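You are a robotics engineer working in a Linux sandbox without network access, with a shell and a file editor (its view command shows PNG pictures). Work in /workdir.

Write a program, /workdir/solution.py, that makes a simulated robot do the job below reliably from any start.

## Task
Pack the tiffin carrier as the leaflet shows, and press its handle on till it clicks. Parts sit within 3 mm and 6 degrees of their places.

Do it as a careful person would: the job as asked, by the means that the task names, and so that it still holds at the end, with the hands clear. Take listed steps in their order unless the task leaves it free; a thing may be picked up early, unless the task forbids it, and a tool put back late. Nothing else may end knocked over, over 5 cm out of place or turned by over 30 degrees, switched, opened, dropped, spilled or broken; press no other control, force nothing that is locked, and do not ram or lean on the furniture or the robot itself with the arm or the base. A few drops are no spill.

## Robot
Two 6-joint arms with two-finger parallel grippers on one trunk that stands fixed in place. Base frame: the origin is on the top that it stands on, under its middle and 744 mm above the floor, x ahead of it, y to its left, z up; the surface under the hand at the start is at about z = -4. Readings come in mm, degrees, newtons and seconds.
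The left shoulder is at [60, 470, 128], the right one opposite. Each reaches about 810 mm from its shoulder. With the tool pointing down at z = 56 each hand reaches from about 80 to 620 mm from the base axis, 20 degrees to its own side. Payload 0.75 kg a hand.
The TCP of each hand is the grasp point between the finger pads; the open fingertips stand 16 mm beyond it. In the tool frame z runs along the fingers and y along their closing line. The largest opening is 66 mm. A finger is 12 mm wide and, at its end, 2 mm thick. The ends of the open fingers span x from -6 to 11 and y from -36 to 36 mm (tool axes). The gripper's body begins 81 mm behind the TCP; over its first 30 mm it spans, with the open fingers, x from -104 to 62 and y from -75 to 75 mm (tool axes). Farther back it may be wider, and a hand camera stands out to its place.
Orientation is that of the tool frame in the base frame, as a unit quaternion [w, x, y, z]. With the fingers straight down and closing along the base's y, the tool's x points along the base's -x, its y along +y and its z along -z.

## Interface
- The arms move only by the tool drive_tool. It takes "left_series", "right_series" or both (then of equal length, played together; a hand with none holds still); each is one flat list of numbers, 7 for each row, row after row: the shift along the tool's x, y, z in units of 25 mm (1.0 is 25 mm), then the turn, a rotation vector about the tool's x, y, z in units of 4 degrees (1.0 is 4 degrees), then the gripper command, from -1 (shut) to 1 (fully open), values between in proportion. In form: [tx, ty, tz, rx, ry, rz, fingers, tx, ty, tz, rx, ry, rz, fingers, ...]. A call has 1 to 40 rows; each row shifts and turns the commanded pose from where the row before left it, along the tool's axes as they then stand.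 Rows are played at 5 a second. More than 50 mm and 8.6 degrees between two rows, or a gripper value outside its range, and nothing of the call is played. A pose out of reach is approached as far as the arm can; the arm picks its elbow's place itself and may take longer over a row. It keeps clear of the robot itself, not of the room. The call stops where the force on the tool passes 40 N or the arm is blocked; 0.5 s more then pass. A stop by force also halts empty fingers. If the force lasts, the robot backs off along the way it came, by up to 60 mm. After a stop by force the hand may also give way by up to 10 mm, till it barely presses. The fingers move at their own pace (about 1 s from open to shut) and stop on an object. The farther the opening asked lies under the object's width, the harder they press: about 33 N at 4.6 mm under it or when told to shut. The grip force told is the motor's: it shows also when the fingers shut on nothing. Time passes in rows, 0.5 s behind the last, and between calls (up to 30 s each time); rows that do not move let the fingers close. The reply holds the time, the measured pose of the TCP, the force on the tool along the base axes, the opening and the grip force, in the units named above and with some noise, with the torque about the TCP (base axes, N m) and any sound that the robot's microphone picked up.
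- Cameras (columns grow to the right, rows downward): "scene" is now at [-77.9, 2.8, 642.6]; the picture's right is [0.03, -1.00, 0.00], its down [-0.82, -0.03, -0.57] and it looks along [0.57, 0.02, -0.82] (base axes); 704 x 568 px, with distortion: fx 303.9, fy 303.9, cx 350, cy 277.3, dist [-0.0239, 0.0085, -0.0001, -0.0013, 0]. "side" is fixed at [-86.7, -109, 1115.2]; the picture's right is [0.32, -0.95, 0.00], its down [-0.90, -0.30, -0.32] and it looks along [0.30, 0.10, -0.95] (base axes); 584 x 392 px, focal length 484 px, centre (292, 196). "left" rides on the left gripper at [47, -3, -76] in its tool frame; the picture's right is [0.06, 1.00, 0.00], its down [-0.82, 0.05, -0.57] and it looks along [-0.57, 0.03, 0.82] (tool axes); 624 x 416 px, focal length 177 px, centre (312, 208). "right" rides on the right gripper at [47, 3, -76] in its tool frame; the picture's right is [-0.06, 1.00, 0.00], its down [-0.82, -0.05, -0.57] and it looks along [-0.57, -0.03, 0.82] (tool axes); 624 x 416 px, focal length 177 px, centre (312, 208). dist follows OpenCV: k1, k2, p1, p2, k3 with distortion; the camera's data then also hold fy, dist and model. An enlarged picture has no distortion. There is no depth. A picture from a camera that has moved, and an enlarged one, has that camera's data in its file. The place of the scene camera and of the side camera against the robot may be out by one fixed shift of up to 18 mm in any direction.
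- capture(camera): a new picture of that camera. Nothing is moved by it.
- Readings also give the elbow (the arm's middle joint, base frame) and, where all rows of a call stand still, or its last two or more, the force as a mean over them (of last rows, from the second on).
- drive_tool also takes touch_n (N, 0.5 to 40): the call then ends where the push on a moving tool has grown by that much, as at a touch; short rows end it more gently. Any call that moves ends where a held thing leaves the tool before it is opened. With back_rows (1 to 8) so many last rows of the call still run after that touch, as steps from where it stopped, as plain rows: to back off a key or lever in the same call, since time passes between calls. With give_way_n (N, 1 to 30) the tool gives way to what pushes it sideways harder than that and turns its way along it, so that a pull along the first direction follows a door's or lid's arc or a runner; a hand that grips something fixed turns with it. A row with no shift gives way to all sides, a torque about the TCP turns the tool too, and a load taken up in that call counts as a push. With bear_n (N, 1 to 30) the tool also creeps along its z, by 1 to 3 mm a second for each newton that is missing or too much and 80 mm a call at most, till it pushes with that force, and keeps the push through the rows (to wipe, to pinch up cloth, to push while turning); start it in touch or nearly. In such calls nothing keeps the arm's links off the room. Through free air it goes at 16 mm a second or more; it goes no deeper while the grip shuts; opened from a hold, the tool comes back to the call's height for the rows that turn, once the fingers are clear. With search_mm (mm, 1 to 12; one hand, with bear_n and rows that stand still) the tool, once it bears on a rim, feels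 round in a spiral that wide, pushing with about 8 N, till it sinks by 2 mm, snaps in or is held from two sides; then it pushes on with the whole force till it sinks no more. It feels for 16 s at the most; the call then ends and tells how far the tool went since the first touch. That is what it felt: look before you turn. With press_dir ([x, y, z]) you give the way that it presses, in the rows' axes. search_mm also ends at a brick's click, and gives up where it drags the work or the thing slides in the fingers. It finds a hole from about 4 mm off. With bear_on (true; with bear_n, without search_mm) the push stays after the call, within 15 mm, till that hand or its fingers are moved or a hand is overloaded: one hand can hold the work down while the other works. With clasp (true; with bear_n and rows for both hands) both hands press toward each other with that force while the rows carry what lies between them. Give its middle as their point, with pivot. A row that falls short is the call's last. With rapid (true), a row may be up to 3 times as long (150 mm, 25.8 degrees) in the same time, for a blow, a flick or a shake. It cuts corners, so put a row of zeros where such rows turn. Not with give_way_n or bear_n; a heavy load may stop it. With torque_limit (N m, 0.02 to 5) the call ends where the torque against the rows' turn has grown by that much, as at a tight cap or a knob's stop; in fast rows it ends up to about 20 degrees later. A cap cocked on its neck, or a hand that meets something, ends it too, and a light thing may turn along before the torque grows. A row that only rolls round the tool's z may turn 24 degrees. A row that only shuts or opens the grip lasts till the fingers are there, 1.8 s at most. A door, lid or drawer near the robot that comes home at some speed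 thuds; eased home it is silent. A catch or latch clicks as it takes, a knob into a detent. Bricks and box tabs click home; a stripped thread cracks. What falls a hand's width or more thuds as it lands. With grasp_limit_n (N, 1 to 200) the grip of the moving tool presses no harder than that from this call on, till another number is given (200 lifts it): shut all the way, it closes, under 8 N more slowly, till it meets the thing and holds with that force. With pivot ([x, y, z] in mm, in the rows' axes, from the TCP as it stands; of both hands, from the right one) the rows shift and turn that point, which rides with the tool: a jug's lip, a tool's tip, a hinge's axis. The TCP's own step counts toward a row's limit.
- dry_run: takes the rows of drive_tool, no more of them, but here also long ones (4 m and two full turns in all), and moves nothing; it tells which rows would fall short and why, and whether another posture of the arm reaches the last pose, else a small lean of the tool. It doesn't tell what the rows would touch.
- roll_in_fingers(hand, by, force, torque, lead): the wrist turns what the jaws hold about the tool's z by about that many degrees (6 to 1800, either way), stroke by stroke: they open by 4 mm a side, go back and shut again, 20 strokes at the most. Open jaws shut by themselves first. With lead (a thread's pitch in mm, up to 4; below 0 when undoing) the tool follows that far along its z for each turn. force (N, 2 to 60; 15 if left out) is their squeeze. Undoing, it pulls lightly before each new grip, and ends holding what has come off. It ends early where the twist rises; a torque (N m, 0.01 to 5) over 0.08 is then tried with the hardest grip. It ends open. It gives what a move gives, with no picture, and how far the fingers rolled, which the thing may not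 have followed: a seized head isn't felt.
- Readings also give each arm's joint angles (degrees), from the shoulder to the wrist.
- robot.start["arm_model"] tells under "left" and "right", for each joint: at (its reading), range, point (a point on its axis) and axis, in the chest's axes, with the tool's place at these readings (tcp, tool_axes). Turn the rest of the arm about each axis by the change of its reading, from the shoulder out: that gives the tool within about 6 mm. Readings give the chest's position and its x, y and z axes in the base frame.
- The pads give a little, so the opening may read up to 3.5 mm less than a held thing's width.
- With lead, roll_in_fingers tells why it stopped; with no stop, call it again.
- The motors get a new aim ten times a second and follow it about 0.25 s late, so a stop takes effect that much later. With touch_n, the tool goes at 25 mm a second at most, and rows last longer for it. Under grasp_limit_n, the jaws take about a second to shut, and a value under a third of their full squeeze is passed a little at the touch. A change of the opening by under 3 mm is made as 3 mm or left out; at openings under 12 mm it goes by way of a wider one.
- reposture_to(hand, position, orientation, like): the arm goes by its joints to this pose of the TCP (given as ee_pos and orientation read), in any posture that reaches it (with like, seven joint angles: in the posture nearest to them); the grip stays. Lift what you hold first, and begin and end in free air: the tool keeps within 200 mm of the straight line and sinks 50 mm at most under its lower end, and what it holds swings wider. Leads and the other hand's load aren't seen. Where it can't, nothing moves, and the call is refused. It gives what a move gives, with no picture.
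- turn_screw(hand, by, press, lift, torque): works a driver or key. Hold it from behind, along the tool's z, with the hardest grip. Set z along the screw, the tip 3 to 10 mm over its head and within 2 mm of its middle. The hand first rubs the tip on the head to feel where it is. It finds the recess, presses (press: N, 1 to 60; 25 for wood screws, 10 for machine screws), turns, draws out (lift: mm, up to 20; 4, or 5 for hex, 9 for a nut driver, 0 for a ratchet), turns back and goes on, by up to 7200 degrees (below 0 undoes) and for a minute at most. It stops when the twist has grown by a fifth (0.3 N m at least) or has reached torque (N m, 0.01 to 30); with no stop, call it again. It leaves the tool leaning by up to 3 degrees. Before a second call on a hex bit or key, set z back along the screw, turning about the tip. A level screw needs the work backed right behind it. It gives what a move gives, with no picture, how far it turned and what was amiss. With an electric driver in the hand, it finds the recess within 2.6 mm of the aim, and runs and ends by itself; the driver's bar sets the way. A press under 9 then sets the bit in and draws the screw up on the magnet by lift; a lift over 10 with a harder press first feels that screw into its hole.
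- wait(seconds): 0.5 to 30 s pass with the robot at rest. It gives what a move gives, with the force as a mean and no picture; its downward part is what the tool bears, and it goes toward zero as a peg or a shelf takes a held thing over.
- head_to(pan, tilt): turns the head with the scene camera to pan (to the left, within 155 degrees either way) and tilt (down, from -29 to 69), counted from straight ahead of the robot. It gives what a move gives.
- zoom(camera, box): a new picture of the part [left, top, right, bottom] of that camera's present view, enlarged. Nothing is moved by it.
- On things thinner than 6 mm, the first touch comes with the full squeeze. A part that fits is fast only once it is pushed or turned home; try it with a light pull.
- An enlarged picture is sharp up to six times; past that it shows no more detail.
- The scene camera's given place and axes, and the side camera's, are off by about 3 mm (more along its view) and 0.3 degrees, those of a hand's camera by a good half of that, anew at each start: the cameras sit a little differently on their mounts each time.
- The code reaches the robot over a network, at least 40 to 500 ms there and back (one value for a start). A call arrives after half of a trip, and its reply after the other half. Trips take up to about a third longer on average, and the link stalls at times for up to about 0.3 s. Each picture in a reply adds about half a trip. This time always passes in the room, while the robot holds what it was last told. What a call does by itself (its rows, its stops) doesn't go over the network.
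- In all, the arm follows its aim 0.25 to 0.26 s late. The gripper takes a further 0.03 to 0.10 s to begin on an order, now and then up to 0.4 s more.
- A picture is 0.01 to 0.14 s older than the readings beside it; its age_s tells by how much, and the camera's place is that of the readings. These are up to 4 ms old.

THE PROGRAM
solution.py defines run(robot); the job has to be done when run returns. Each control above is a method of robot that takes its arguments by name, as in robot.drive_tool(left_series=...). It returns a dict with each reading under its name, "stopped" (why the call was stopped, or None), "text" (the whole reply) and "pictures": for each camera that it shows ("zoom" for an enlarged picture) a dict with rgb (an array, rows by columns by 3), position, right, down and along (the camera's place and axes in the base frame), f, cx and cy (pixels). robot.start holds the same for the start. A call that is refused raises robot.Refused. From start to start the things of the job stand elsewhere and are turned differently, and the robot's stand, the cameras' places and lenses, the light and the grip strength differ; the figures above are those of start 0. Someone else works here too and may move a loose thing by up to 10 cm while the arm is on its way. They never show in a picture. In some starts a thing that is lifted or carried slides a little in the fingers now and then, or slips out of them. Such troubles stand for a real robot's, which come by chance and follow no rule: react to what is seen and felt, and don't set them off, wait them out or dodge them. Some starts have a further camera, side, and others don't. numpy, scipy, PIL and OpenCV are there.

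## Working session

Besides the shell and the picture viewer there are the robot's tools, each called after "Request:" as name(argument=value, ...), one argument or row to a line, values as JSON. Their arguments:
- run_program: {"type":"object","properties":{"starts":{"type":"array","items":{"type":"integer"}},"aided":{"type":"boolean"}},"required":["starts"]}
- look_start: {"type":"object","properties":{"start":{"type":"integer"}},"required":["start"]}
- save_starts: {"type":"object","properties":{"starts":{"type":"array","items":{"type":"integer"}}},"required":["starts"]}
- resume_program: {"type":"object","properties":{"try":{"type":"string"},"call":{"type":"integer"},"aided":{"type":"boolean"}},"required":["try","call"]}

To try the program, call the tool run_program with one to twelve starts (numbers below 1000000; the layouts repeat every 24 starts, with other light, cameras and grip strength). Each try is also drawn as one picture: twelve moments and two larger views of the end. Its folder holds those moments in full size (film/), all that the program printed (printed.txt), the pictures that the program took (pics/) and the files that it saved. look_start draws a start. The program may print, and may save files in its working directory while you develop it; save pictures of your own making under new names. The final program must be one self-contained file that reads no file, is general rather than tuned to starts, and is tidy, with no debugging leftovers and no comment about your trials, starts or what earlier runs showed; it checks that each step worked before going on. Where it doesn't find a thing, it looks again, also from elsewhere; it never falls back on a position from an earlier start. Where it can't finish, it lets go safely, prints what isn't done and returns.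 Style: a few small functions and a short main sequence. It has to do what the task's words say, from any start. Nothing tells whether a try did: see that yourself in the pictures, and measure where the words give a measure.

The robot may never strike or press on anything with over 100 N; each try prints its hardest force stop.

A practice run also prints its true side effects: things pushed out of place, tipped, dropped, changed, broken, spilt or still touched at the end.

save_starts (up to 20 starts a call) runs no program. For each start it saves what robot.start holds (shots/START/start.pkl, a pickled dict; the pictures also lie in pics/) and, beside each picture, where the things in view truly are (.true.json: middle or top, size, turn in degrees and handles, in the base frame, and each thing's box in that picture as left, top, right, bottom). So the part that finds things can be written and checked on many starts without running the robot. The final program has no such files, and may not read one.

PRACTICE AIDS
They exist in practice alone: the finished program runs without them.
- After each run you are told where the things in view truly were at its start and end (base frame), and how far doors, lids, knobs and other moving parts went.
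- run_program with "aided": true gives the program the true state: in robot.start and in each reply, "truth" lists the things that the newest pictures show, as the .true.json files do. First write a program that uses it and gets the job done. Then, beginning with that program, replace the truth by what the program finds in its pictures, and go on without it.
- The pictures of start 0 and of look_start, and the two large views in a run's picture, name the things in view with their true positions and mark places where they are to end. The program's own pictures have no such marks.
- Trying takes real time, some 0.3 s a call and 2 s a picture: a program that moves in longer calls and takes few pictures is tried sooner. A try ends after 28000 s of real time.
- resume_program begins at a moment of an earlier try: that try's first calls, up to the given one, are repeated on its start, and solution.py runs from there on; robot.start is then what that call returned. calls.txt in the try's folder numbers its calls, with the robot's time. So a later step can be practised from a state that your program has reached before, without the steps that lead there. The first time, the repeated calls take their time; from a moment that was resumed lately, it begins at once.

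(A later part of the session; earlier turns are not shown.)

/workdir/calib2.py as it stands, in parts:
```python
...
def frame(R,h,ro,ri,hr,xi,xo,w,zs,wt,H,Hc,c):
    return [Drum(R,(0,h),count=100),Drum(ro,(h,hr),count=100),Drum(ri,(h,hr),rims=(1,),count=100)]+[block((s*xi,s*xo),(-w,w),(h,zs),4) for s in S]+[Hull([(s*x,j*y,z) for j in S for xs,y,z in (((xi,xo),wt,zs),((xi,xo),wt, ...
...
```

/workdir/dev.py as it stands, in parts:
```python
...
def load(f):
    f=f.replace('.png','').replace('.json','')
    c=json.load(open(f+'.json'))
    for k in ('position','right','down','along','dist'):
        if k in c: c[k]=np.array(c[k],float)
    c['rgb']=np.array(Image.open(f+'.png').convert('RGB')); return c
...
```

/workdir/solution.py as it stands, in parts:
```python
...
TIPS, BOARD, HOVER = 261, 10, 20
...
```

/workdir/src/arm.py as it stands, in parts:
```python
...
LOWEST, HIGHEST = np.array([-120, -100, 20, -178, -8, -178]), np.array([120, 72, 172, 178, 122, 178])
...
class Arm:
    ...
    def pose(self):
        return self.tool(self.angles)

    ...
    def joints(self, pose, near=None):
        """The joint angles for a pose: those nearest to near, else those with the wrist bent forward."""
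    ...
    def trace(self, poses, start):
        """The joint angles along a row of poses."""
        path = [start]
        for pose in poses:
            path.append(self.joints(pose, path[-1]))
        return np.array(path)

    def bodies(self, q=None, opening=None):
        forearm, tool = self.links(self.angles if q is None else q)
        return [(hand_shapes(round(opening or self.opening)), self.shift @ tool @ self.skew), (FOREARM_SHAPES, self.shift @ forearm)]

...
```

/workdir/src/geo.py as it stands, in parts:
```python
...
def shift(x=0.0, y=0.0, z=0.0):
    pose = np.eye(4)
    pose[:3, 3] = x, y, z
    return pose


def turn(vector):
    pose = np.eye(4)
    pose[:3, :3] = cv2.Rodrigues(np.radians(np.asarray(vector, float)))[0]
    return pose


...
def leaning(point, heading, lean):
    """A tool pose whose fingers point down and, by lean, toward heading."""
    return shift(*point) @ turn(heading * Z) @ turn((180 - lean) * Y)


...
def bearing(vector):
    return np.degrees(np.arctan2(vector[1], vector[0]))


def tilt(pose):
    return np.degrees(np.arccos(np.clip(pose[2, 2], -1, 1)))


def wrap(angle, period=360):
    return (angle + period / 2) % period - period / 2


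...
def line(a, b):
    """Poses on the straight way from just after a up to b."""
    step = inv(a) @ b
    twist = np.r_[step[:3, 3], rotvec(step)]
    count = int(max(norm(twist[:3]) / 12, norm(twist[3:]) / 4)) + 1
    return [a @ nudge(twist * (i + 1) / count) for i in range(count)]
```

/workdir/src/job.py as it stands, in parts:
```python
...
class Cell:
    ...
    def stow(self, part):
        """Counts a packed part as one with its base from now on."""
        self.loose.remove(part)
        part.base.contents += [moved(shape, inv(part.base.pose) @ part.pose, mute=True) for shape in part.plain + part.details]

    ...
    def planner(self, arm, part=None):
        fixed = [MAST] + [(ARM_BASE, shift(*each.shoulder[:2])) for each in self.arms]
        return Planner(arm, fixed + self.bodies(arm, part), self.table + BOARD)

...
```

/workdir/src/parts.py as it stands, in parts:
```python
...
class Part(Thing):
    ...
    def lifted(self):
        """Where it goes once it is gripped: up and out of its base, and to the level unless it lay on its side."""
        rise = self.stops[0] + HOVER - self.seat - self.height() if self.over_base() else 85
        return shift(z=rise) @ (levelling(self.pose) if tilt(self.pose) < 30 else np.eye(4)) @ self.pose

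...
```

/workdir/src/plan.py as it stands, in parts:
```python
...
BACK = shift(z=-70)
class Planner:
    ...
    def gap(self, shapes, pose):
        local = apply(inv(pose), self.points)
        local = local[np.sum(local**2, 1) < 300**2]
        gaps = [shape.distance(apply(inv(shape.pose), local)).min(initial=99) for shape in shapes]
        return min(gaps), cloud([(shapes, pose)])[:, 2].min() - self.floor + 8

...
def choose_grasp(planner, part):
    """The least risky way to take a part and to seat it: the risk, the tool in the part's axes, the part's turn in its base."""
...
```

```bash
cd /workdir && cat src/devlog.py build.py t3.py dev.py off.py L.sh R.sh x2.py sub.py
```

```text
NAMES = {'frame': 'tiffin frame', 'leaflet': 'tiffin leaflet', 'yellow pot': 'yellow tiffin pot', 'green pot': 'green tiffin pot', 'blue pot': 'blue tiffin pot', 'pink pot': 'pink tiffin pot', 'sauce cup': 'chilli sauce cup', 'lid': 'tiffin lid', 'handle': 'carrying handle'}
COUNT = [0]; SHAPES = {}
def show(tag, thing, fit, *more):
    import os
    COUNT[0] += 1
    t = TRUTH.get(NAMES[thing.name]); tr = []
    if t:
        c = apply(fit.pose, [0, 0, -28.5 if 'pot' in thing.name else t['size'][2] / 2])
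        tr = ['| true', np.array(t['centre']), t['yaw'], t['tilt'], 'err', (c - t['centre']).round(1), round(wrap(bearing(fit.pose[:2, 0]) - t['yaw'], 180), 1)]
    log(f'#{COUNT[0]}', tag, thing.name, 'sup', float(fit.support), [(len(o.sure), round(float(o.sure.mean()), 2)) for o in fit.outlines], *more, *tr)
    import pickle
    ser = lambda shapes: [(type(s).__name__, s.__dict__) for s in shapes]
    sh, guess, views, slack, others, reach = fit.args
    def key(shapes):
        k = tuple(id(s) for s in shapes)
        if k not in SHAPES: SHAPES[k] = len(SHAPES), shapes; pickle.dump(('shapes', SHAPES[k][0], ser(shapes)), f)
        return SHAPES[k][0]
    with open('fits.pkl', 'ab') as f:
        pickle.dump(('fit', dict(n=COUNT[0], tag=tag.strip(), name=thing.name, shapes=key(sh), guess=guess, pose=fit.pose, slack=slack, reach=reach, support=fit.support, truth=t,
            others=[(key(s), p) for s, p in others], views=[{k: v for k, v in w.__dict__.items() if k != 'rgb'} for w in views])), f)
    ims = []
    for o in fit.outlines:
        v = o.view; px = v.pixels(apply(fit.pose, o.local)) + o.aside[:, None] * o.normal
        im = np.ascontiguousarray(np.clip(v.rgb, 0, 255).astype(np.uint8))
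        for p, s in zip(px, o.sure):
            cv2.circle(im, (int(p[0] * 16), int(p[1] * 16)), 16, (0, 255, 0) if s > 0.4 else (255, 0, 0), -1, cv2.LINE_AA, 4)
        if v.pose[2, 1] > 0: im = im[::-1, ::-1]
        ims.append(cv2.resize(im, (im.shape[1] * 480 // im.shape[0], 480), interpolation=cv2.INTER_AREA))
    if ims:
        im = np.ascontiguousarray(np.hstack(ims)[..., ::-1])
        cv2.putText(im, f'{COUNT[0]} {tag} {thing.name} {fit.support:.2f}', (5, 24), 0, 0.8, (255, 0, 255), 2)
        cv2.imwrite(f'ov_{COUNT[0]:03d}.jpg', im)


class Counting:
    def __init__(self, robot): self.r, self.n = robot, 0
    def __getstate__(self): return {'n': self.n}
    def __setstate__(self, s): self.__dict__.update(s)
    def __getattr__(self, k):
        if k.startswith('__') or k == 'r': raise AttributeError(k)
        v = getattr(self.r, k)
        if k in ('start', 'Refused'): return v
        def call(**a):
            self.n += 1
            return v(**a)
        return call


def checkpoint(cell):
    import pickle
    things = [cell.frame, cell.leaflet, *cell.parts]
    state = dict(arms=[{k: getattr(a, k) for k in 'offsets shift skew sightings lead fingers'.split()} for a in cell.arms],
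                 poses=[t.pose for t in things], loose=[t.name for t in cell.loose],
                 cams=[{k: v for k, v in c.whole.__dict__.items() if k != 'rgb'} for c in [cell.scene] + [a.camera for a in cell.arms]])
    pickle.dump(state, open(f'state{cell.robot.n}.pkl', 'wb')); log('CHECKPOINT', cell.robot.n)


def restore(robot, path):
    import pickle
    S = pickle.load(open(path, 'rb')); robot = Counting(robot); note = Camera.note; Camera.note = lambda s, r: None
    cell = Cell(robot); Camera.note = note
    for a, s in zip(cell.arms, S['arms']): a.__dict__.update(s); a.read(robot.start)
    for t, p in zip([cell.frame, cell.leaflet, *cell.parts], S['poses']): t.pose = p
    for c, s in zip([cell.scene] + [a.camera for a in cell.arms], S['cams']): c.whole = View.__new__(View); c.whole.__dict__.update(s)
    for p in cell.parts:
        if p.name not in S['loose']: p.pose = p.base.pose @ shift(z=p.seat); cell.stow(p)
    return cell
import re,sys
final='--final' in sys.argv
out=''
for m in 'geo vis parts det arm plan job'.split():
    s=open(f'/workdir/src/{m}.py').read()
    s=re.sub(r'^from (geo|vis|parts|det|arm|plan) import \*\n','',s,flags=re.M)
    if final: s=re.sub(r'^.*# dev\n','',s,flags=re.M)
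    out+=s.strip('\n')+'\n\n\n'
if not final:
    out+=open('/workdir/src/devlog.py').read()
    for a in sys.argv[1:]: out+='\n\n'+open(a).read()
open('/workdir/solution.py','w').write(re.sub(r'\n{4,}','\n\n\n',out).rstrip('\n')+'\n')
from dev import *
from plan import *
import time,types
NAMES={'yellow pot':'yellow tiffin pot','green pot':'green tiffin pot','blue pot':'blue tiffin pot','pink pot':'pink tiffin pot','sauce cup':'chilli sauce cup','lid':'tiffin lid','handle':'carrying handle'}
FIX=[([Drum(45,(0,600),count=24)],shift(-10))]+[([Drum(75,(0,170),count=40),block((-100,100),(-100,100),(0,20),6)],shift(60,470*s)) for s in SIDES]
for s in [int(a) for a in sys.argv[1:]]:
    d=pickle.load(open(f'shots/{s}/start.pkl','rb')); T={}
    for c in d['pictures']:
      for t in json.load(open(f'shots/{s}/pics/000_{c}.true.json'))['things']: T[t['name']]=t
    robot=types.SimpleNamespace(start=d); A={k:Arm(robot,k) for k in ('left','right')}
    frame=Thing('frame',FOOT,UPRIGHTS); t=T['tiffin frame']; z0=t['foot_top_z'][0]; frame.pose=shift(*t['centre'][:2],z0)@turn(t['yaw']*Z)
    parts=packing_list(frame)
    for p in parts:
        t=T[NAMES[p.name]]; p.pose=shift(*t['centre'])@turn(t['yaw']*Z)@(turn(t['tilt']*X) if t['tilt']>45 else np.eye(4))@shift(z=28.5 if 'pot' in p.name else -t['size'][2]/2)
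    left=list(parts)
    for p in parts:
        left.remove(p); a=A['left' if p.pose[1,3]>0 else 'right']; t0=time.time()
        pl=Planner(a,FIX+[frame.body]+[o.body for o in left],z0)
        r,g,sp=choose_grasp(pl,p)
        if g is None: print(s,p.name,'NONE')
        else:
            tool=p.pose@g; ab,se=(p.base.pose@shift(z=z)@sp@g for z in (p.stops[0],p.seat))
            print('%2d %-10s risk %.2f pick %.2f place %.2f lean %2d beta %3d up %d'%(s,p.name,r,pl.straight([tool@BACK,tool,lifted(tool,inv(g))],p.opening),pl.straight([ab,se,se@BACK],p.width+10),180.1-tilt(g),round(wrap(bearing(g[:2,3]),180)),g[2,0]<0.01),a.joints(tool).astype(int),a.joints(ab).astype(int)[2:],a.joints(se).astype(int)[3:],'%.1fs'%(time.time()-t0),flush=True)
        p.base.plain+=[moved(x,shift(z=p.seat)) for x in p.plain]
import json,glob,pickle,os,cv2,numpy as np
from PIL import Image
from mont import mont
np.set_printoptions(precision=2,suppress=True,linewidth=200)
def load(f):
    f=f.replace('.png','').replace('.json','')
    c=json.load(open(f+'.json'))
    for k in ('position','right','down','along','dist'):
        if k in c: c[k]=np.array(c[k],float)
    c['rgb']=np.array(Image.open(f+'.png').convert('RGB')); return c
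def proj(c,P):
    d=np.asarray(P,float)-c['position']; z=d@c['along']
    return np.stack([c['cx']+c['f']*(d@c['right'])/z,c['cy']+c['f']*(d@c['down'])/z],-1)
import sys; sys.path.insert(0,'/workdir/src')
def overlay(fit,k=0,up=2,crop=True,bright=1.0):
    o=fit.outlines[k]; v=o.view
    from geo import apply
    px=v.pixels(apply(fit.pose,o.local))+o.aside[:,None]*o.normal
    im=cv2.resize((255*(np.clip(v.rgb,0,255)/255)**bright).astype(np.uint8),None,fx=up,fy=up,interpolation=cv2.INTER_CUBIC)
    for p,s in zip(px,o.sure):
        q=((p+0.5)*up-0.5)*16
        cv2.circle(im,(int(q[0]),int(q[1])),18,(0,255,0) if s>0.4 else (255,0,0),-1,cv2.LINE_AA,4)
    if crop:
        a=np.maximum(0,px.min(0)*up-25).astype(int); b=(px.max(0)*up+25).astype(int); im=im[a[1]:b[1],a[0]:b[0]]
    return np.ascontiguousarray(im)
def tile(ims,out,cols,h=500):
    ims=[cv2.resize(m,None,fx=min(h/m.shape[0],1.25*h/m.shape[1]),fy=min(h/m.shape[0],1.25*h/m.shape[1]),interpolation=cv2.INTER_AREA) for m in ims]
    mont(ims,out,cols)
def plot(series,title='',w=400,h=300):
    im=np.full((h,w,3),255,np.uint8); A=np.vstack([np.c_[x,y] for x,y in series]); lo,hi=A.min(0),A.max(0)+1e-9
    f=lambda p:((p-lo)/(hi-lo)*[w-50,-(h-40)]+[45,h-20]).astype(np.int32)
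    for k in range(5):
        v=lo+(hi-lo)*k/4; p=f(v); cv2.line(im,(45,p[1]),(w,p[1]),(220,220,220)); cv2.putText(im,'%.2f'%v[1],(0,p[1]+4),0,.4,(0,0,0)); cv2.putText(im,'%.1f'%v[0],(p[0]-20,h-4),0,.4,(0,0,0))
    for (x,y),c in zip(series,[(200,0,0),(0,0,220),(0,150,0),(0,0,0),(200,120,0),(160,0,160)]):
        P=f(np.c_[x,y]); cv2.polylines(im,[P],False,c,1,cv2.LINE_AA)
        for p in P: cv2.circle(im,tuple(int(v) for v in p),1,c,-1)
    cv2.putText(im,title,(60,14),0,.5,(0,0,0)); return im
from dev import *
import vis
from det import *
def fits(run, pred=lambda r:True):
    pics=sorted(glob.glob(f'{run}/pics/*zoom.png'),key=lambda f:int(os.path.basename(f).split('_')[0])); S={}; out=[]
    with open(f'{run}/fits.pkl','rb') as f:
        while True:
            try: r=pickle.load(f)
            except EOFError: break
            if r[0]=='shapes':
                S[r[1]]=[]
                for n,d in r[2]:
                    c=getattr(vis,n); o=c.__new__(c); o.__dict__.update(d); S[r[1]].append(o)
            else:
                r=r[1]; r['run']=run; r['shapes']=S[r['shapes']]; r['others']=[(S[k],p) for k,p in r['others']]; r['files']=[pics[v['index']] for v in r['views']]
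                if pred(r): out.append(r)
    return out
def views(r):
    V=[]
    for d,f in zip(r['views'],r['files']):
        v=View.__new__(View); v.__dict__.update(d); v.rgb=cv2.GaussianBlur(np.asarray(Image.open(f).convert('RGB'),np.float32),(0,0),0.7); V.append(v)
    return V
def err(r,pose=None):
    t=r['truth']; pose=r['pose'] if pose is None else pose
    return apply(pose,[0,0,-28.5 if 'pot' in r['name'] else t['size'][2]/2])-t['centre']
#!/bin/bash
# L.sh RUN [from-pattern]: compact log
f=$(ls -d /workdir/runs/$1*|head -1)/log.txt
sed -n "/${2:-.}/,/${3:-NEVER}/p" $f | sed 's/  */ /g; s/\[ /[/g; s/ \]/]/g; s/\. / /g; s/\.\]/]/g' | cut -c1-220
#!/bin/bash
# R.sh RUNDIR N [extra]: build for resuming
echo "RESUME='/workdir/runs/$1/state$2.pkl'" > /workdir/x3.py
cd /workdir; python3 build.py x3.py ${3:-x2.py}
def run(robot):
    cell = restore(robot, RESUME); handle = cell.parts[-1]
    for part in cell.parts:
        if part in cell.loose and not (part is handle and part.pose is not None and part.over_base()):
            if not persist(pack, cell, part): return print('NOT DONE')
            if part is not handle: cell.stow(part)
    print(persist(press_home, cell, handle))
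def sub(f,a,b):
    f='/workdir/src/'+f+'.py'; s=open(f).read(); assert s.count(a)==1,(f,a,s.count(a)); open(f,'w').write(s.replace(a,b))
```

```bash
cd /workdir && cat > t3.py <<'EOF'
from dev import *
import job, plan, arm as armmod
from job import *
import time,types
armmod.log=plan.log=job.log=lambda *a:None
NAMES={'leaflet':'tiffin leaflet','yellow pot':'yellow tiffin pot','green pot':'green tiffin pot','blue pot':'blue tiffin pot','pink pot':'pink tiffin pot','sauce cup':'chilli sauce cup','lid':'tiffin lid','handle':'carrying handle'}
def setup(s):
    d=pickle.load(open(f'shots/{s}/start.pkl','rb')); T={}
    for c in d['pictures']:
      for t in json.load(open(f'shots/{s}/pics/000_{c}.true.json'))['things']: T[t['name']]=t
    cell=Cell(types.SimpleNamespace(start=d))
    for a in cell.arms: a.angles=a.joints(leaning((330,470*a.sign,300),0,0))
    t=T['tiffin frame']; z0=t['foot_top_z'][0]; cell.frame.pose=shift(*t['centre'][:2],z0)@turn(t['yaw']*Z)
    for p in cell.parts:
        t=T.get(NAMES[p.name])
        if t: p.pose=shift(*t['centre'])@turn(t['yaw']*Z)@(turn(t['tilt']*X) if t['tilt']>45 else np.eye(4))@shift(z=28.5 if 'pot' in p.name else -t['size'][2]/2)
    t=T['tiffin leaflet']; cell.leaflet.pose=shift(*t['centre'])@turn(wrap(t['yaw']+90,180)*Z)@turn(27*Y)@shift(z=-143.5)
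    return cell,T
if __name__=='__main__':
  for s in [int(a) for a in sys.argv[1:]]:
    cell,T=setup(s); out=[]
    for p in cell.parts:
        if p.pose is None: out.append(p.name[:4]+' ??'); cell.loose.remove(p); continue
        t0=time.time()
        arms=sorted(cell.arms,key=lambda arm:-arm.sign*p.pose[1,3])
        r,g,sp=choose_grasp(cell.planner(arms[0],p),p); r2=''
        if r>0.9: r2='/%.2f'%choose_grasp(cell.planner(arms[1],p),p)[0]
        out.append('%s %.2f%s L%s %.0fs'%(p.name[:4],r,r2,'-' if g is None else round(180-tilt(g)),time.time()-t0))
        p.pose=p.base.pose@shift(z=p.seat); cell.stow(p)
    print(s,' | '.join(out),flush=True)
EOF
export OMP_NUM_THREADS=1; python3 - <<'EOF'
import json
for t in json.load(open('/workdir/shots/3/pics/000_scene.true.json'))['things']: print(t)
EOF
grep -n "leaflet" runs/015_start3/log.txt | head -3
(python3 t3.py 0 1 2 3 4 5 7 8 9 10 11 12 > a.txt 2>&1 &  python3 t3.py 13 14 15 16 17 18 19 20 22 23 30 > b.txt 2>&1; wait); cat a.txt b.txt
```

```text
{'name': 'tiffin frame', 'centre': [380.0, -71.0, 127.0], 'size': [132.0, 132.0, 261.0], 'yaw': -83.0, 'tilt': 0, 'foot_top_z': [-3.0, 258.0], 'box': [324, 177, 390, 289]}
{'name': 'yellow tiffin pot', 'centre': [292.0, -484.0, 35.0], 'size': [136.0, 112.0, 57.0], 'yaw': 177.0, 'tilt': 0, 'foot_top_z': [7.0, 64.0], 'box': [506, 243, 566, 296]}
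{'name': 'green tiffin pot', 'centre': [450.0, 180.0, 35.0], 'size': [136.0, 112.0, 57.0], 'yaw': -109.0, 'tilt': 0, 'foot_top_z': [7.0, 64.0], 'box': [222, 221, 279, 267]}
{'name': 'blue tiffin pot', 'centre': [433.0, -374.0, 35.0], 'size': [136.0, 112.0, 57.0], 'yaw': 99.0, 'tilt': 0, 'foot_top_z': [7.0, 64.0], 'box': [445, 208, 499, 252]}
{'name': 'pink tiffin pot', 'centre': [337.0, 358.0, 35.0], 'size': [136.0, 112.0, 57.0], 'yaw': -109.0, 'tilt': 0, 'foot_top_z': [7.0, 64.0], 'box': [135, 263, 199, 316]}
{'name': 'chilli sauce cup', 'centre': [493.0, 312.0, 24.0], 'size': [44.0, 44.0, 34.0], 'yaw': 168.0, 'tilt': 0, 'foot_top_z': [7.0, 41.0], 'box': [191, 231, 213, 249]}
{'name': 'tiffin lid', 'centre': [203.0, -255.0, 25.0], 'size': [110.0, 110.0, 36.0], 'yaw': 46.0, 'tilt': 0, 'foot_top_z': [7.0, 43.0], 'box': [423, 297, 474, 343]}
{'name': 'carrying handle', 'centre': [297.0, 213.0, 35.0], 'size': [140.0, 26.0, 57.0], 'yaw': -19.0, 'tilt': 0, 'foot_top_z': [7.0, 64.0], 'box': [216, 277, 253, 334]}
{'name': 'tiffin parts board', 'centre': [391.0, 270.0, 2.0], 'size': [280.0, 320.0, 10.0], 'yaw': -109.0, 'tilt': 0, 'foot_top_z': [-3.0, 7.0], 'box': [128, 221, 293, 348]}
{'name': 'tiffin leaflet', 'centre': [618.0, -61.0, 129.0], 'size': [420.0, 193.0, 265.0], 'yaw': -93.0, 'tilt': 0, 'foot_top_z': [-3.0, 262.0], 'box': [248, 99, 425, 228]}
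{'name': 'tiffin parts board', 'centre': [323.0, -367.0, 2.0], 'size': [280.0, 320.0, 10.0], 'yaw': -83.0, 'tilt': 0, 'foot_top_z': [-3.0, 7.0], 'box': [403, 217, 566, 346]}
7:#2 inspect leaflet sup 0.72 [(865, 0.73)] 1
0 yell 0.65 L42 4s | gree 0.56 L48 1s | blue 0.45 L36 1s | sauc 0.43 L0 2s | pink 0.81 L42 3s | lid 0.36 L40 2s | hand 0.28 L33 2s
1 yell 0.47 L48 1s | gree 0.62 L48 2s | blue 0.63 L54 1s | sauc 0.46 L0 3s | pink 0.46 L42 1s | lid 0.48 L50 2s | hand 0.32 L33 3s
2 yell 0.63 L42 2s | gree 0.63 L54 1s | blue 0.43 L42 1s | sauc 0.43 L0 3s | pink 0.51 L54 1s | lid 0.43 L50 3s | hand 0.32 L52 2s
3 yell 0.49 L48 3s | gree 9.00/9.00 L- 1s | blue 0.35 L36 2s | sauc 0.42 L0 2s | pink 9.00/9.00 L- 1s | lid 0.35 L30 3s | hand 0.35 L52 1s
4 yell 0.62 L36 2s | gree 0.83 L54 1s | blue 0.36 L36 1s | sauc 0.42 L0 3s | pink 0.51 L54 1s | lid 0.34 L30 3s | hand 9.00/9.00 L- 2s
5 yell 0.59 L42 2s | gree 1.07/9.00 L54 2s | blue 0.33 L36 2s | sauc 1.07/9.00 L20 2s | pink 0.68 L54 1s | lid 0.37 L30 3s | hand 0.34 L52 1s
7 yell 1.15/9.00 L48 2s | gree 0.47 L48 2s | blue 0.41 L54 1s | sauc 0.44 L0 3s | pink 0.44 L36 2s | lid 0.51 L50 1s | hand 0.32 L33 2s
8 yell 0.68 L54 1s | gree 0.46 L48 2s | blue 0.60 L54 1s | sauc 0.50 L0 2s | pink 0.32 L36 2s | lid 0.56 L50 5s | hand 0.29 L33 3s
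9 yell 0.97/9.00 L42 2s | gree 0.53 L48 2s | blue 0.51 L48 2s | sauc 0.45 L0 2s | pink 0.50 L36 1s | lid 0.43 L50 2s | hand 0.30 L33 2s
10 yell 0.92/9.00 L48 2s | gree 0.47 L48 1s | blue 0.58 L48 1s | sauc 0.42 L0 2s | pink 0.44 L42 1s | lid 0.46 L50 1s | hand 0.29 L33 2s
11 yell 0.61 L36 2s | gree 1.01/1.23 L54 4s | blue 0.40 L36 2s | sauc 0.42 L0 3s | pink 1.17/9.00 L54 2s | lid 0.34 L30 3s | hand 0.40 L52 1s
12 yell 0.60 L36 2s | gree 0.64 L48 1s | blue 0.45 L36 1s | sauc 0.42 L0 3s | pink 0.56 L48 2s | lid 0.37 L40 2s | hand 0.31 L45 2s
13 yell 0.40 L48 2s | gree 1.68/9.00 L54 1s | blue 0.38 L36 2s | sauc 0.42 L0 2s | pink 2.07/9.00 L54 1s | lid 0.41 L30 2s | hand 0.46 L60 1s
14 yell 0.50 L48 1s | gree 0.48 L48 1s | blue 0.43 L48 1s | sauc 0.43 L0 3s | pink 0.38 L42 1s | lid 0.44 L50 2s | hand 0.31 L47 2s
Traceback (most recent call last):
  File "/workdir/t3.py", line 21, in <module>
    cell,T=setup(s); out=[]
           ~~~~~^^^
  File "/workdir/t3.py", line 17, in setup
    t=T['tiffin leaflet']; cell.leaflet.pose=shift(*t['centre'])@turn(wrap(t['yaw']+90,180)*Z)@turn(27*Y)@shift(z=-143.5)
      ~^^^^^^^^^^^^^^^^^^
KeyError: 'tiffin leaflet'
```

View /workdir/shots/3/pics/000_scene.png

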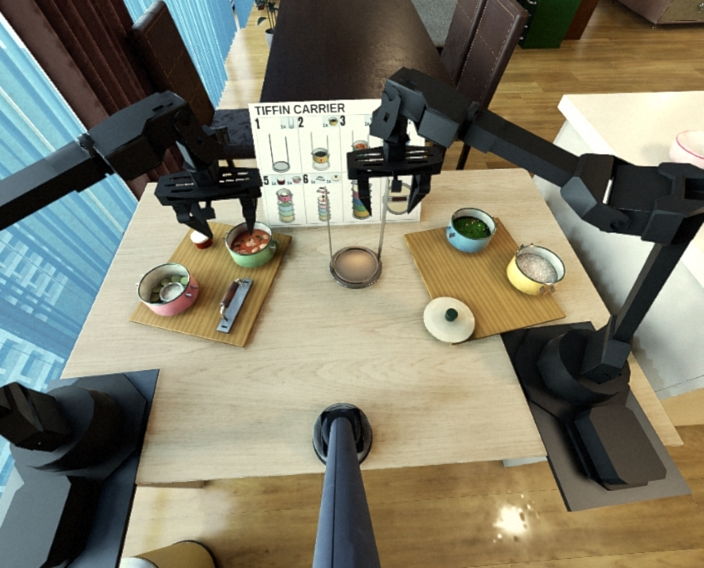

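```bash
cd /workdir && export OMP_NUM_THREADS=1 && sed -i "s/    t=T\['tiffin leaflet'\]; cell.leaflet.pose=\(.*\)/    t=T.get('tiffin leaflet')\n    if t: cell.leaflet.pose=\1/" t3.py && cat > t5.py <<'EOF'
from t3 import *
LBL=['lo%d'%i for i in range(6)]+['hi%d'%i for i in range(6)]+['hand','handfloor','fore','forefloor']
def why(pl,poses,opening):
    a=pl.arm; path=a.trace([p for x,y in zip(poses,poses[1:]) for p in line(x,y)],a.joints(poses[0]))
    M=np.array([np.append(np.r_[q-LOWEST,HIGHEST-q],[pl.gap(*b) for b in a.bodies(q,opening)]) for q in path])
    m=M.min(0); k=np.argsort(m)[:2]
    return ' '.join('%s %.0f@%.1f'%(LBL[i],m[i],M[:,i].argmin()/len(M)) for i in k)+' jump%.0f'%abs(np.diff(path,axis=0)).max()
if __name__=='__main__':
  cell,T=setup(int(sys.argv[1])); n=int(sys.argv[2])
  for p in cell.parts[:n]: p.pose=p.base.pose@shift(z=p.seat); cell.stow(p)
  p=cell.parts[n]; a=sorted(cell.arms,key=lambda arm:-arm.sign*p.pose[1,3])[0]; pl=cell.planner(a,p)
  for g in p.grasps:
    for sp in p.turns[:2]:
        ab,se=(p.base.pose@shift(z=z)@sp@g for z in (p.stops[0]+HOVER,p.seat))
        if se[0,2]<-0.1 or (len(sys.argv)>3 and g[2,0]>0): continue
        picks=[why(pl,[p.pose@s@g@BACK,p.pose@s@g,p.lifted()@s@g],p.opening) for s in p.turns[:2]]
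        print('lean %2d head %4d up %d'%(180.1-tilt(g),bearing(se[:2,2]),g[2,0]<0.01),why(pl,[ab,se,se@BACK],p.width+10),'||',' | '.join(picks))
EOF
python3 t5.py 3 1 | head -50
```

```text
lean 36 head  -29 up 1 lo2 -9@0.0 hand -2@0.7 jump11 || hand 21@0.4 lo4 27@0.4 jump3 | hi4 -17@0.9 lo2 -9@0.0 jump1
lean 36 head  -29 up 0 lo2 -9@0.0 hand 11@0.7 jump11 || hand 20@0.3 lo5 25@0.9 jump3 | hi4 -17@0.9 lo2 -9@0.0 jump1
lean 42 head  -29 up 1 lo2 -9@0.0 hand 9@0.7 jump10 || hand 19@0.4 lo4 22@0.4 jump7 | hi4 -21@0.9 lo2 -9@0.0 jump1
lean 42 head  -29 up 0 lo2 -9@0.0 hand 9@0.7 jump10 || hand 12@0.4 lo4 22@0.4 jump7 | hi4 -21@0.9 lo2 -9@0.0 jump1
lean 48 head  -29 up 1 lo2 -9@0.0 hand 12@0.7 jump9 || hand 19@0.3 lo4 21@0.5 jump9 | hi4 -25@0.9 lo2 -9@0.0 jump1
lean 48 head  -29 up 0 lo2 -9@0.0 hand 10@0.3 jump9 || hand 1@0.3 lo4 21@0.5 jump9 | hi4 -25@0.9 lo2 -9@0.0 jump1
lean 54 head  -29 up 1 lo2 -9@0.0 hand 11@0.3 jump11 || hand 19@0.5 lo4 23@0.8 jump8 | hi4 -29@0.9 lo2 -9@0.0 jump1
lean 54 head  -29 up 0 lo2 -9@0.0 hand 9@0.3 jump11 || hand -8@0.4 lo4 23@0.8 jump8 | hi4 -29@0.9 lo2 -9@0.0 jump1
lean 36 head  -35 up 1 lo2 -9@0.0 hand 3@0.7 jump14 || hand 29@0.4 lo4 31@0.4 jump3 | hi4 -16@0.9 lo2 -9@0.0 jump1
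lean 36 head  -35 up 0 lo2 -9@0.0 hand 16@0.7 jump14 || hand 15@0.4 lo4 31@0.4 jump3 | hi4 -16@0.9 lo2 -9@0.0 jump1
lean 42 head  -35 up 1 lo2 -9@0.0 hand 12@0.7 jump10 || lo4 27@0.4 hand 28@0.4 jump5 | hi4 -20@0.9 lo2 -9@0.0 jump1
lean 42 head  -35 up 0 lo2 -9@0.0 hand 14@0.7 jump10 || hand 7@0.4 lo4 27@0.4 jump5 | hi4 -20@0.9 lo2 -9@0.0 jump1
lean 48 head  -35 up 1 lo2 -9@0.0 hand 16@0.6 jump11 || hand 23@0.4 lo4 27@0.4 jump6 | hi4 -23@0.9 lo2 -9@0.0 jump1
lean 48 head  -35 up 0 lo2 -9@0.0 hand 14@0.3 jump11 || hand -2@0.4 lo4 27@0.4 jump6 | hi4 -23@0.9 lo2 -9@0.0 jump1
lean 54 head  -35 up 1 lo2 -9@0.0 hand 15@0.3 jump10 || hand 16@0.3 lo4 30@0.7 jump6 | hi4 -26@0.9 lo2 -9@0.0 jump1
lean 54 head  -35 up 0 lo2 -9@0.0 hand 14@0.3 jump10 || hand -15@0.4 lo4 30@0.7 jump6 | hi4 -26@0.9 lo2 -9@0.0 jump1
lean 36 head  -41 up 1 lo2 -9@0.0 hand 6@0.7 jump15 || hand 28@0.4 lo4 35@0.4 jump3 | hi4 -14@0.9 lo2 -9@0.0 jump1
lean 36 head  -41 up 0 lo2 -9@0.0 hand 11@0.8 jump15 || hand 13@0.4 lo4 35@0.4 jump3 | hi4 -14@0.9 lo2 -9@0.0 jump1
lean 42 head  -41 up 1 lo2 -9@0.0 hand 11@0.8 jump9 || hand 22@0.4 lo4 33@0.4 jump4 | hi4 -17@0.9 lo2 -9@0.0 jump1
lean 42 head  -41 up 0 lo2 -9@0.0 hand 11@0.8 jump9 || hand 3@0.4 lo4 33@0.4 jump4 | hi4 -17@0.9 lo2 -9@0.0 jump1
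lean 48 head  -41 up 1 lo2 -9@0.0 hand 11@0.8 jump10 || hand 15@0.4 lo4 34@0.4 jump5 | hi4 -21@0.9 lo2 -9@0.0 jump1
lean 48 head  -41 up 0 lo2 -9@0.0 hand 11@0.8 jump10 || hand -8@0.4 lo4 34@0.4 jump5 | hi4 -21@0.9 lo2 -9@0.0 jump1
lean 54 head  -40 up 1 lo2 -2@0.0 hand 11@0.7 jump11 || hand 11@0.4 lo4 37@0.6 jump4 | hi4 -24@0.9 lo2 -9@0.0 jump1
lean 54 head  -40 up 0 lo2 -2@0.0 hand 11@0.7 jump11 || hand -17@0.3 handfloor 31@0.4 jump4 | hi4 -24@0.9 lo2 -9@0.0 jump1
lean 36 head   43 up 1 lo2 -9@0.0 hi4 -7@0.0 jump1 || lo2 -9@0.0 hi4 -6@0.9 jump1 | hand 28@0.3 handfloor 46@0.4 jump2
lean 36 head   43 up 0 lo2 -9@0.0 hi4 -7@0.0 jump1 || lo2 -9@0.0 hi4 -6@0.9 jump1 | hand 12@0.4 handfloor 49@0.4 jump2
lean 42 head   43 up 1 lo2 -9@0.0 hi4 -7@0.0 jump1 || lo2 -9@0.0 hi4 -8@0.9 jump1 | hand 21@0.3 handfloor 46@0.4 jump2
lean 42 head   43 up 0 lo2 -9@0.0 hi4 -7@0.0 jump1 || lo2 -9@0.0 hi4 -8@0.9 jump1 | hand 2@0.4 handfloor 50@0.4 jump2
lean 48 head   43 up 1 lo2 -9@0.0 hi4 -6@0.0 jump1 || hi4 -10@0.9 lo2 -9@0.0 jump1 | hand 13@0.3 handfloor 47@0.4 jump2
lean 48 head   43 up 0 lo2 -9@0.0 hi4 -6@0.0 jump1 || hi4 -10@0.9 lo2 -9@0.0 jump1 | hand 0@0.4 handfloor 47@0.4 jump2
lean 54 head   43 up 1 lo2 -9@0.0 hi4 -6@0.0 jump1 || hi4 -11@0.9 lo2 -9@0.0 jump1 | hand 4@0.3 handfloor 47@0.4 jump2
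lean 54 head   43 up 0 lo2 -9@0.0 hi4 -6@0.0 jump1 || hi4 -11@0.9 lo2 -9@0.0 jump1 | hand -8@0.4 handfloor 31@0.4 jump2
lean 36 head   49 up 1 hi4 -10@0.0 lo2 -9@0.0 jump1 || lo2 -9@0.5 hi4 -3@0.9 jump9 | hand 22@0.4 handfloor 46@0.4 jump2
lean 36 head   49 up 0 hi4 -10@0.0 lo2 -9@0.0 jump1 || lo2 -9@0.5 hi4 -3@0.9 jump9 | hand 18@0.4 handfloor 49@0.4 jump2
lean 42 head   49 up 1 hi4 -10@0.0 lo2 -9@0.0 jump1 || lo2 -9@0.0 hi4 -5@0.9 jump1 | hand 16@0.4 handfloor 46@0.4 jump2
lean 42 head   49 up 0 hi4 -10@0.0 lo2 -9@0.0 jump1 || lo2 -9@0.0 hi4 -5@0.9 jump1 | hand 16@0.4 handfloor 50@0.4 jump2
lean 48 head   48 up 1 hi4 -10@0.0 lo2 -9@0.0 jump1 || lo2 -9@0.0 hi4 -7@0.9 jump1 | hand 9@0.4 handfloor 47@0.4 jump2
lean 48 head   48 up 0 hi4 -10@0.0 lo2 -9@0.0 jump1 || lo2 -9@0.0 hi4 -7@0.9 jump1 | hand 6@0.4 handfloor 47@0.4 jump2
lean 54 head   48 up 1 hi4 -10@0.0 lo2 -9@0.0 jump1 || lo2 -9@0.0 hi4 -8@0.0 jump1 | hand 4@0.3 handfloor 47@0.4 jump2
lean 54 head   48 up 0 hi4 -10@0.0 lo2 -9@0.0 jump1 || lo2 -9@0.0 hi4 -8@0.0 jump1 | hand 3@0.4 handfloor 31@0.4 jump2
lean 36 head   55 up 1 hi4 -13@0.0 lo2 -9@0.0 jump1 || lo2 -9@0.7 hi4 -1@0.9 jump12 | hand 18@0.4 handfloor 46@0.4 jump2
lean 36 head   55 up 0 hi4 -13@0.0 lo2 -9@0.0 jump1 || lo2 -9@0.7 hi4 -1@0.9 jump12 | hand 30@0.4 handfloor 49@0.4 jump2
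lean 42 head   54 up 1 hi4 -14@0.0 lo2 -9@0.0 jump1 || lo2 -9@0.5 hi4 -2@0.9 jump9 | hand 15@0.4 handfloor 46@0.4 jump2
lean 42 head   54 up 0 hi4 -14@0.0 lo2 -9@0.0 jump1 || lo2 -9@0.5 hi4 -2@0.9 jump9 | hand 22@0.4 handfloor 50@0.4 jump2
lean 48 head   55 up 1 hi4 -14@0.0 lo2 -9@0.0 jump1 || lo2 -9@0.0 hi4 -3@0.0 jump1 | hand 13@0.4 handfloor 47@0.4 jump2
lean 48 head   55 up 0 hi4 -14@0.0 lo2 -9@0.0 jump1 || lo2 -9@0.0 hi4 -3@0.0 jump1 | hand 16@0.4 handfloor 47@0.4 jump2
lean 54 head   54 up 1 hi4 -14@0.0 lo2 -9@0.0 jump1 || lo2 -9@0.0 hi4 -5@0.0 jump1 | hand 12@0.4 handfloor 47@0.4 jump2
lean 54 head   54 up 0 hi4 -14@0.0 lo2 -9@0.0 jump1 || lo2 -9@0.0 hi4 -5@0.0 jump1 | hand 15@0.4 handfloor 31@0.4 jump2
```

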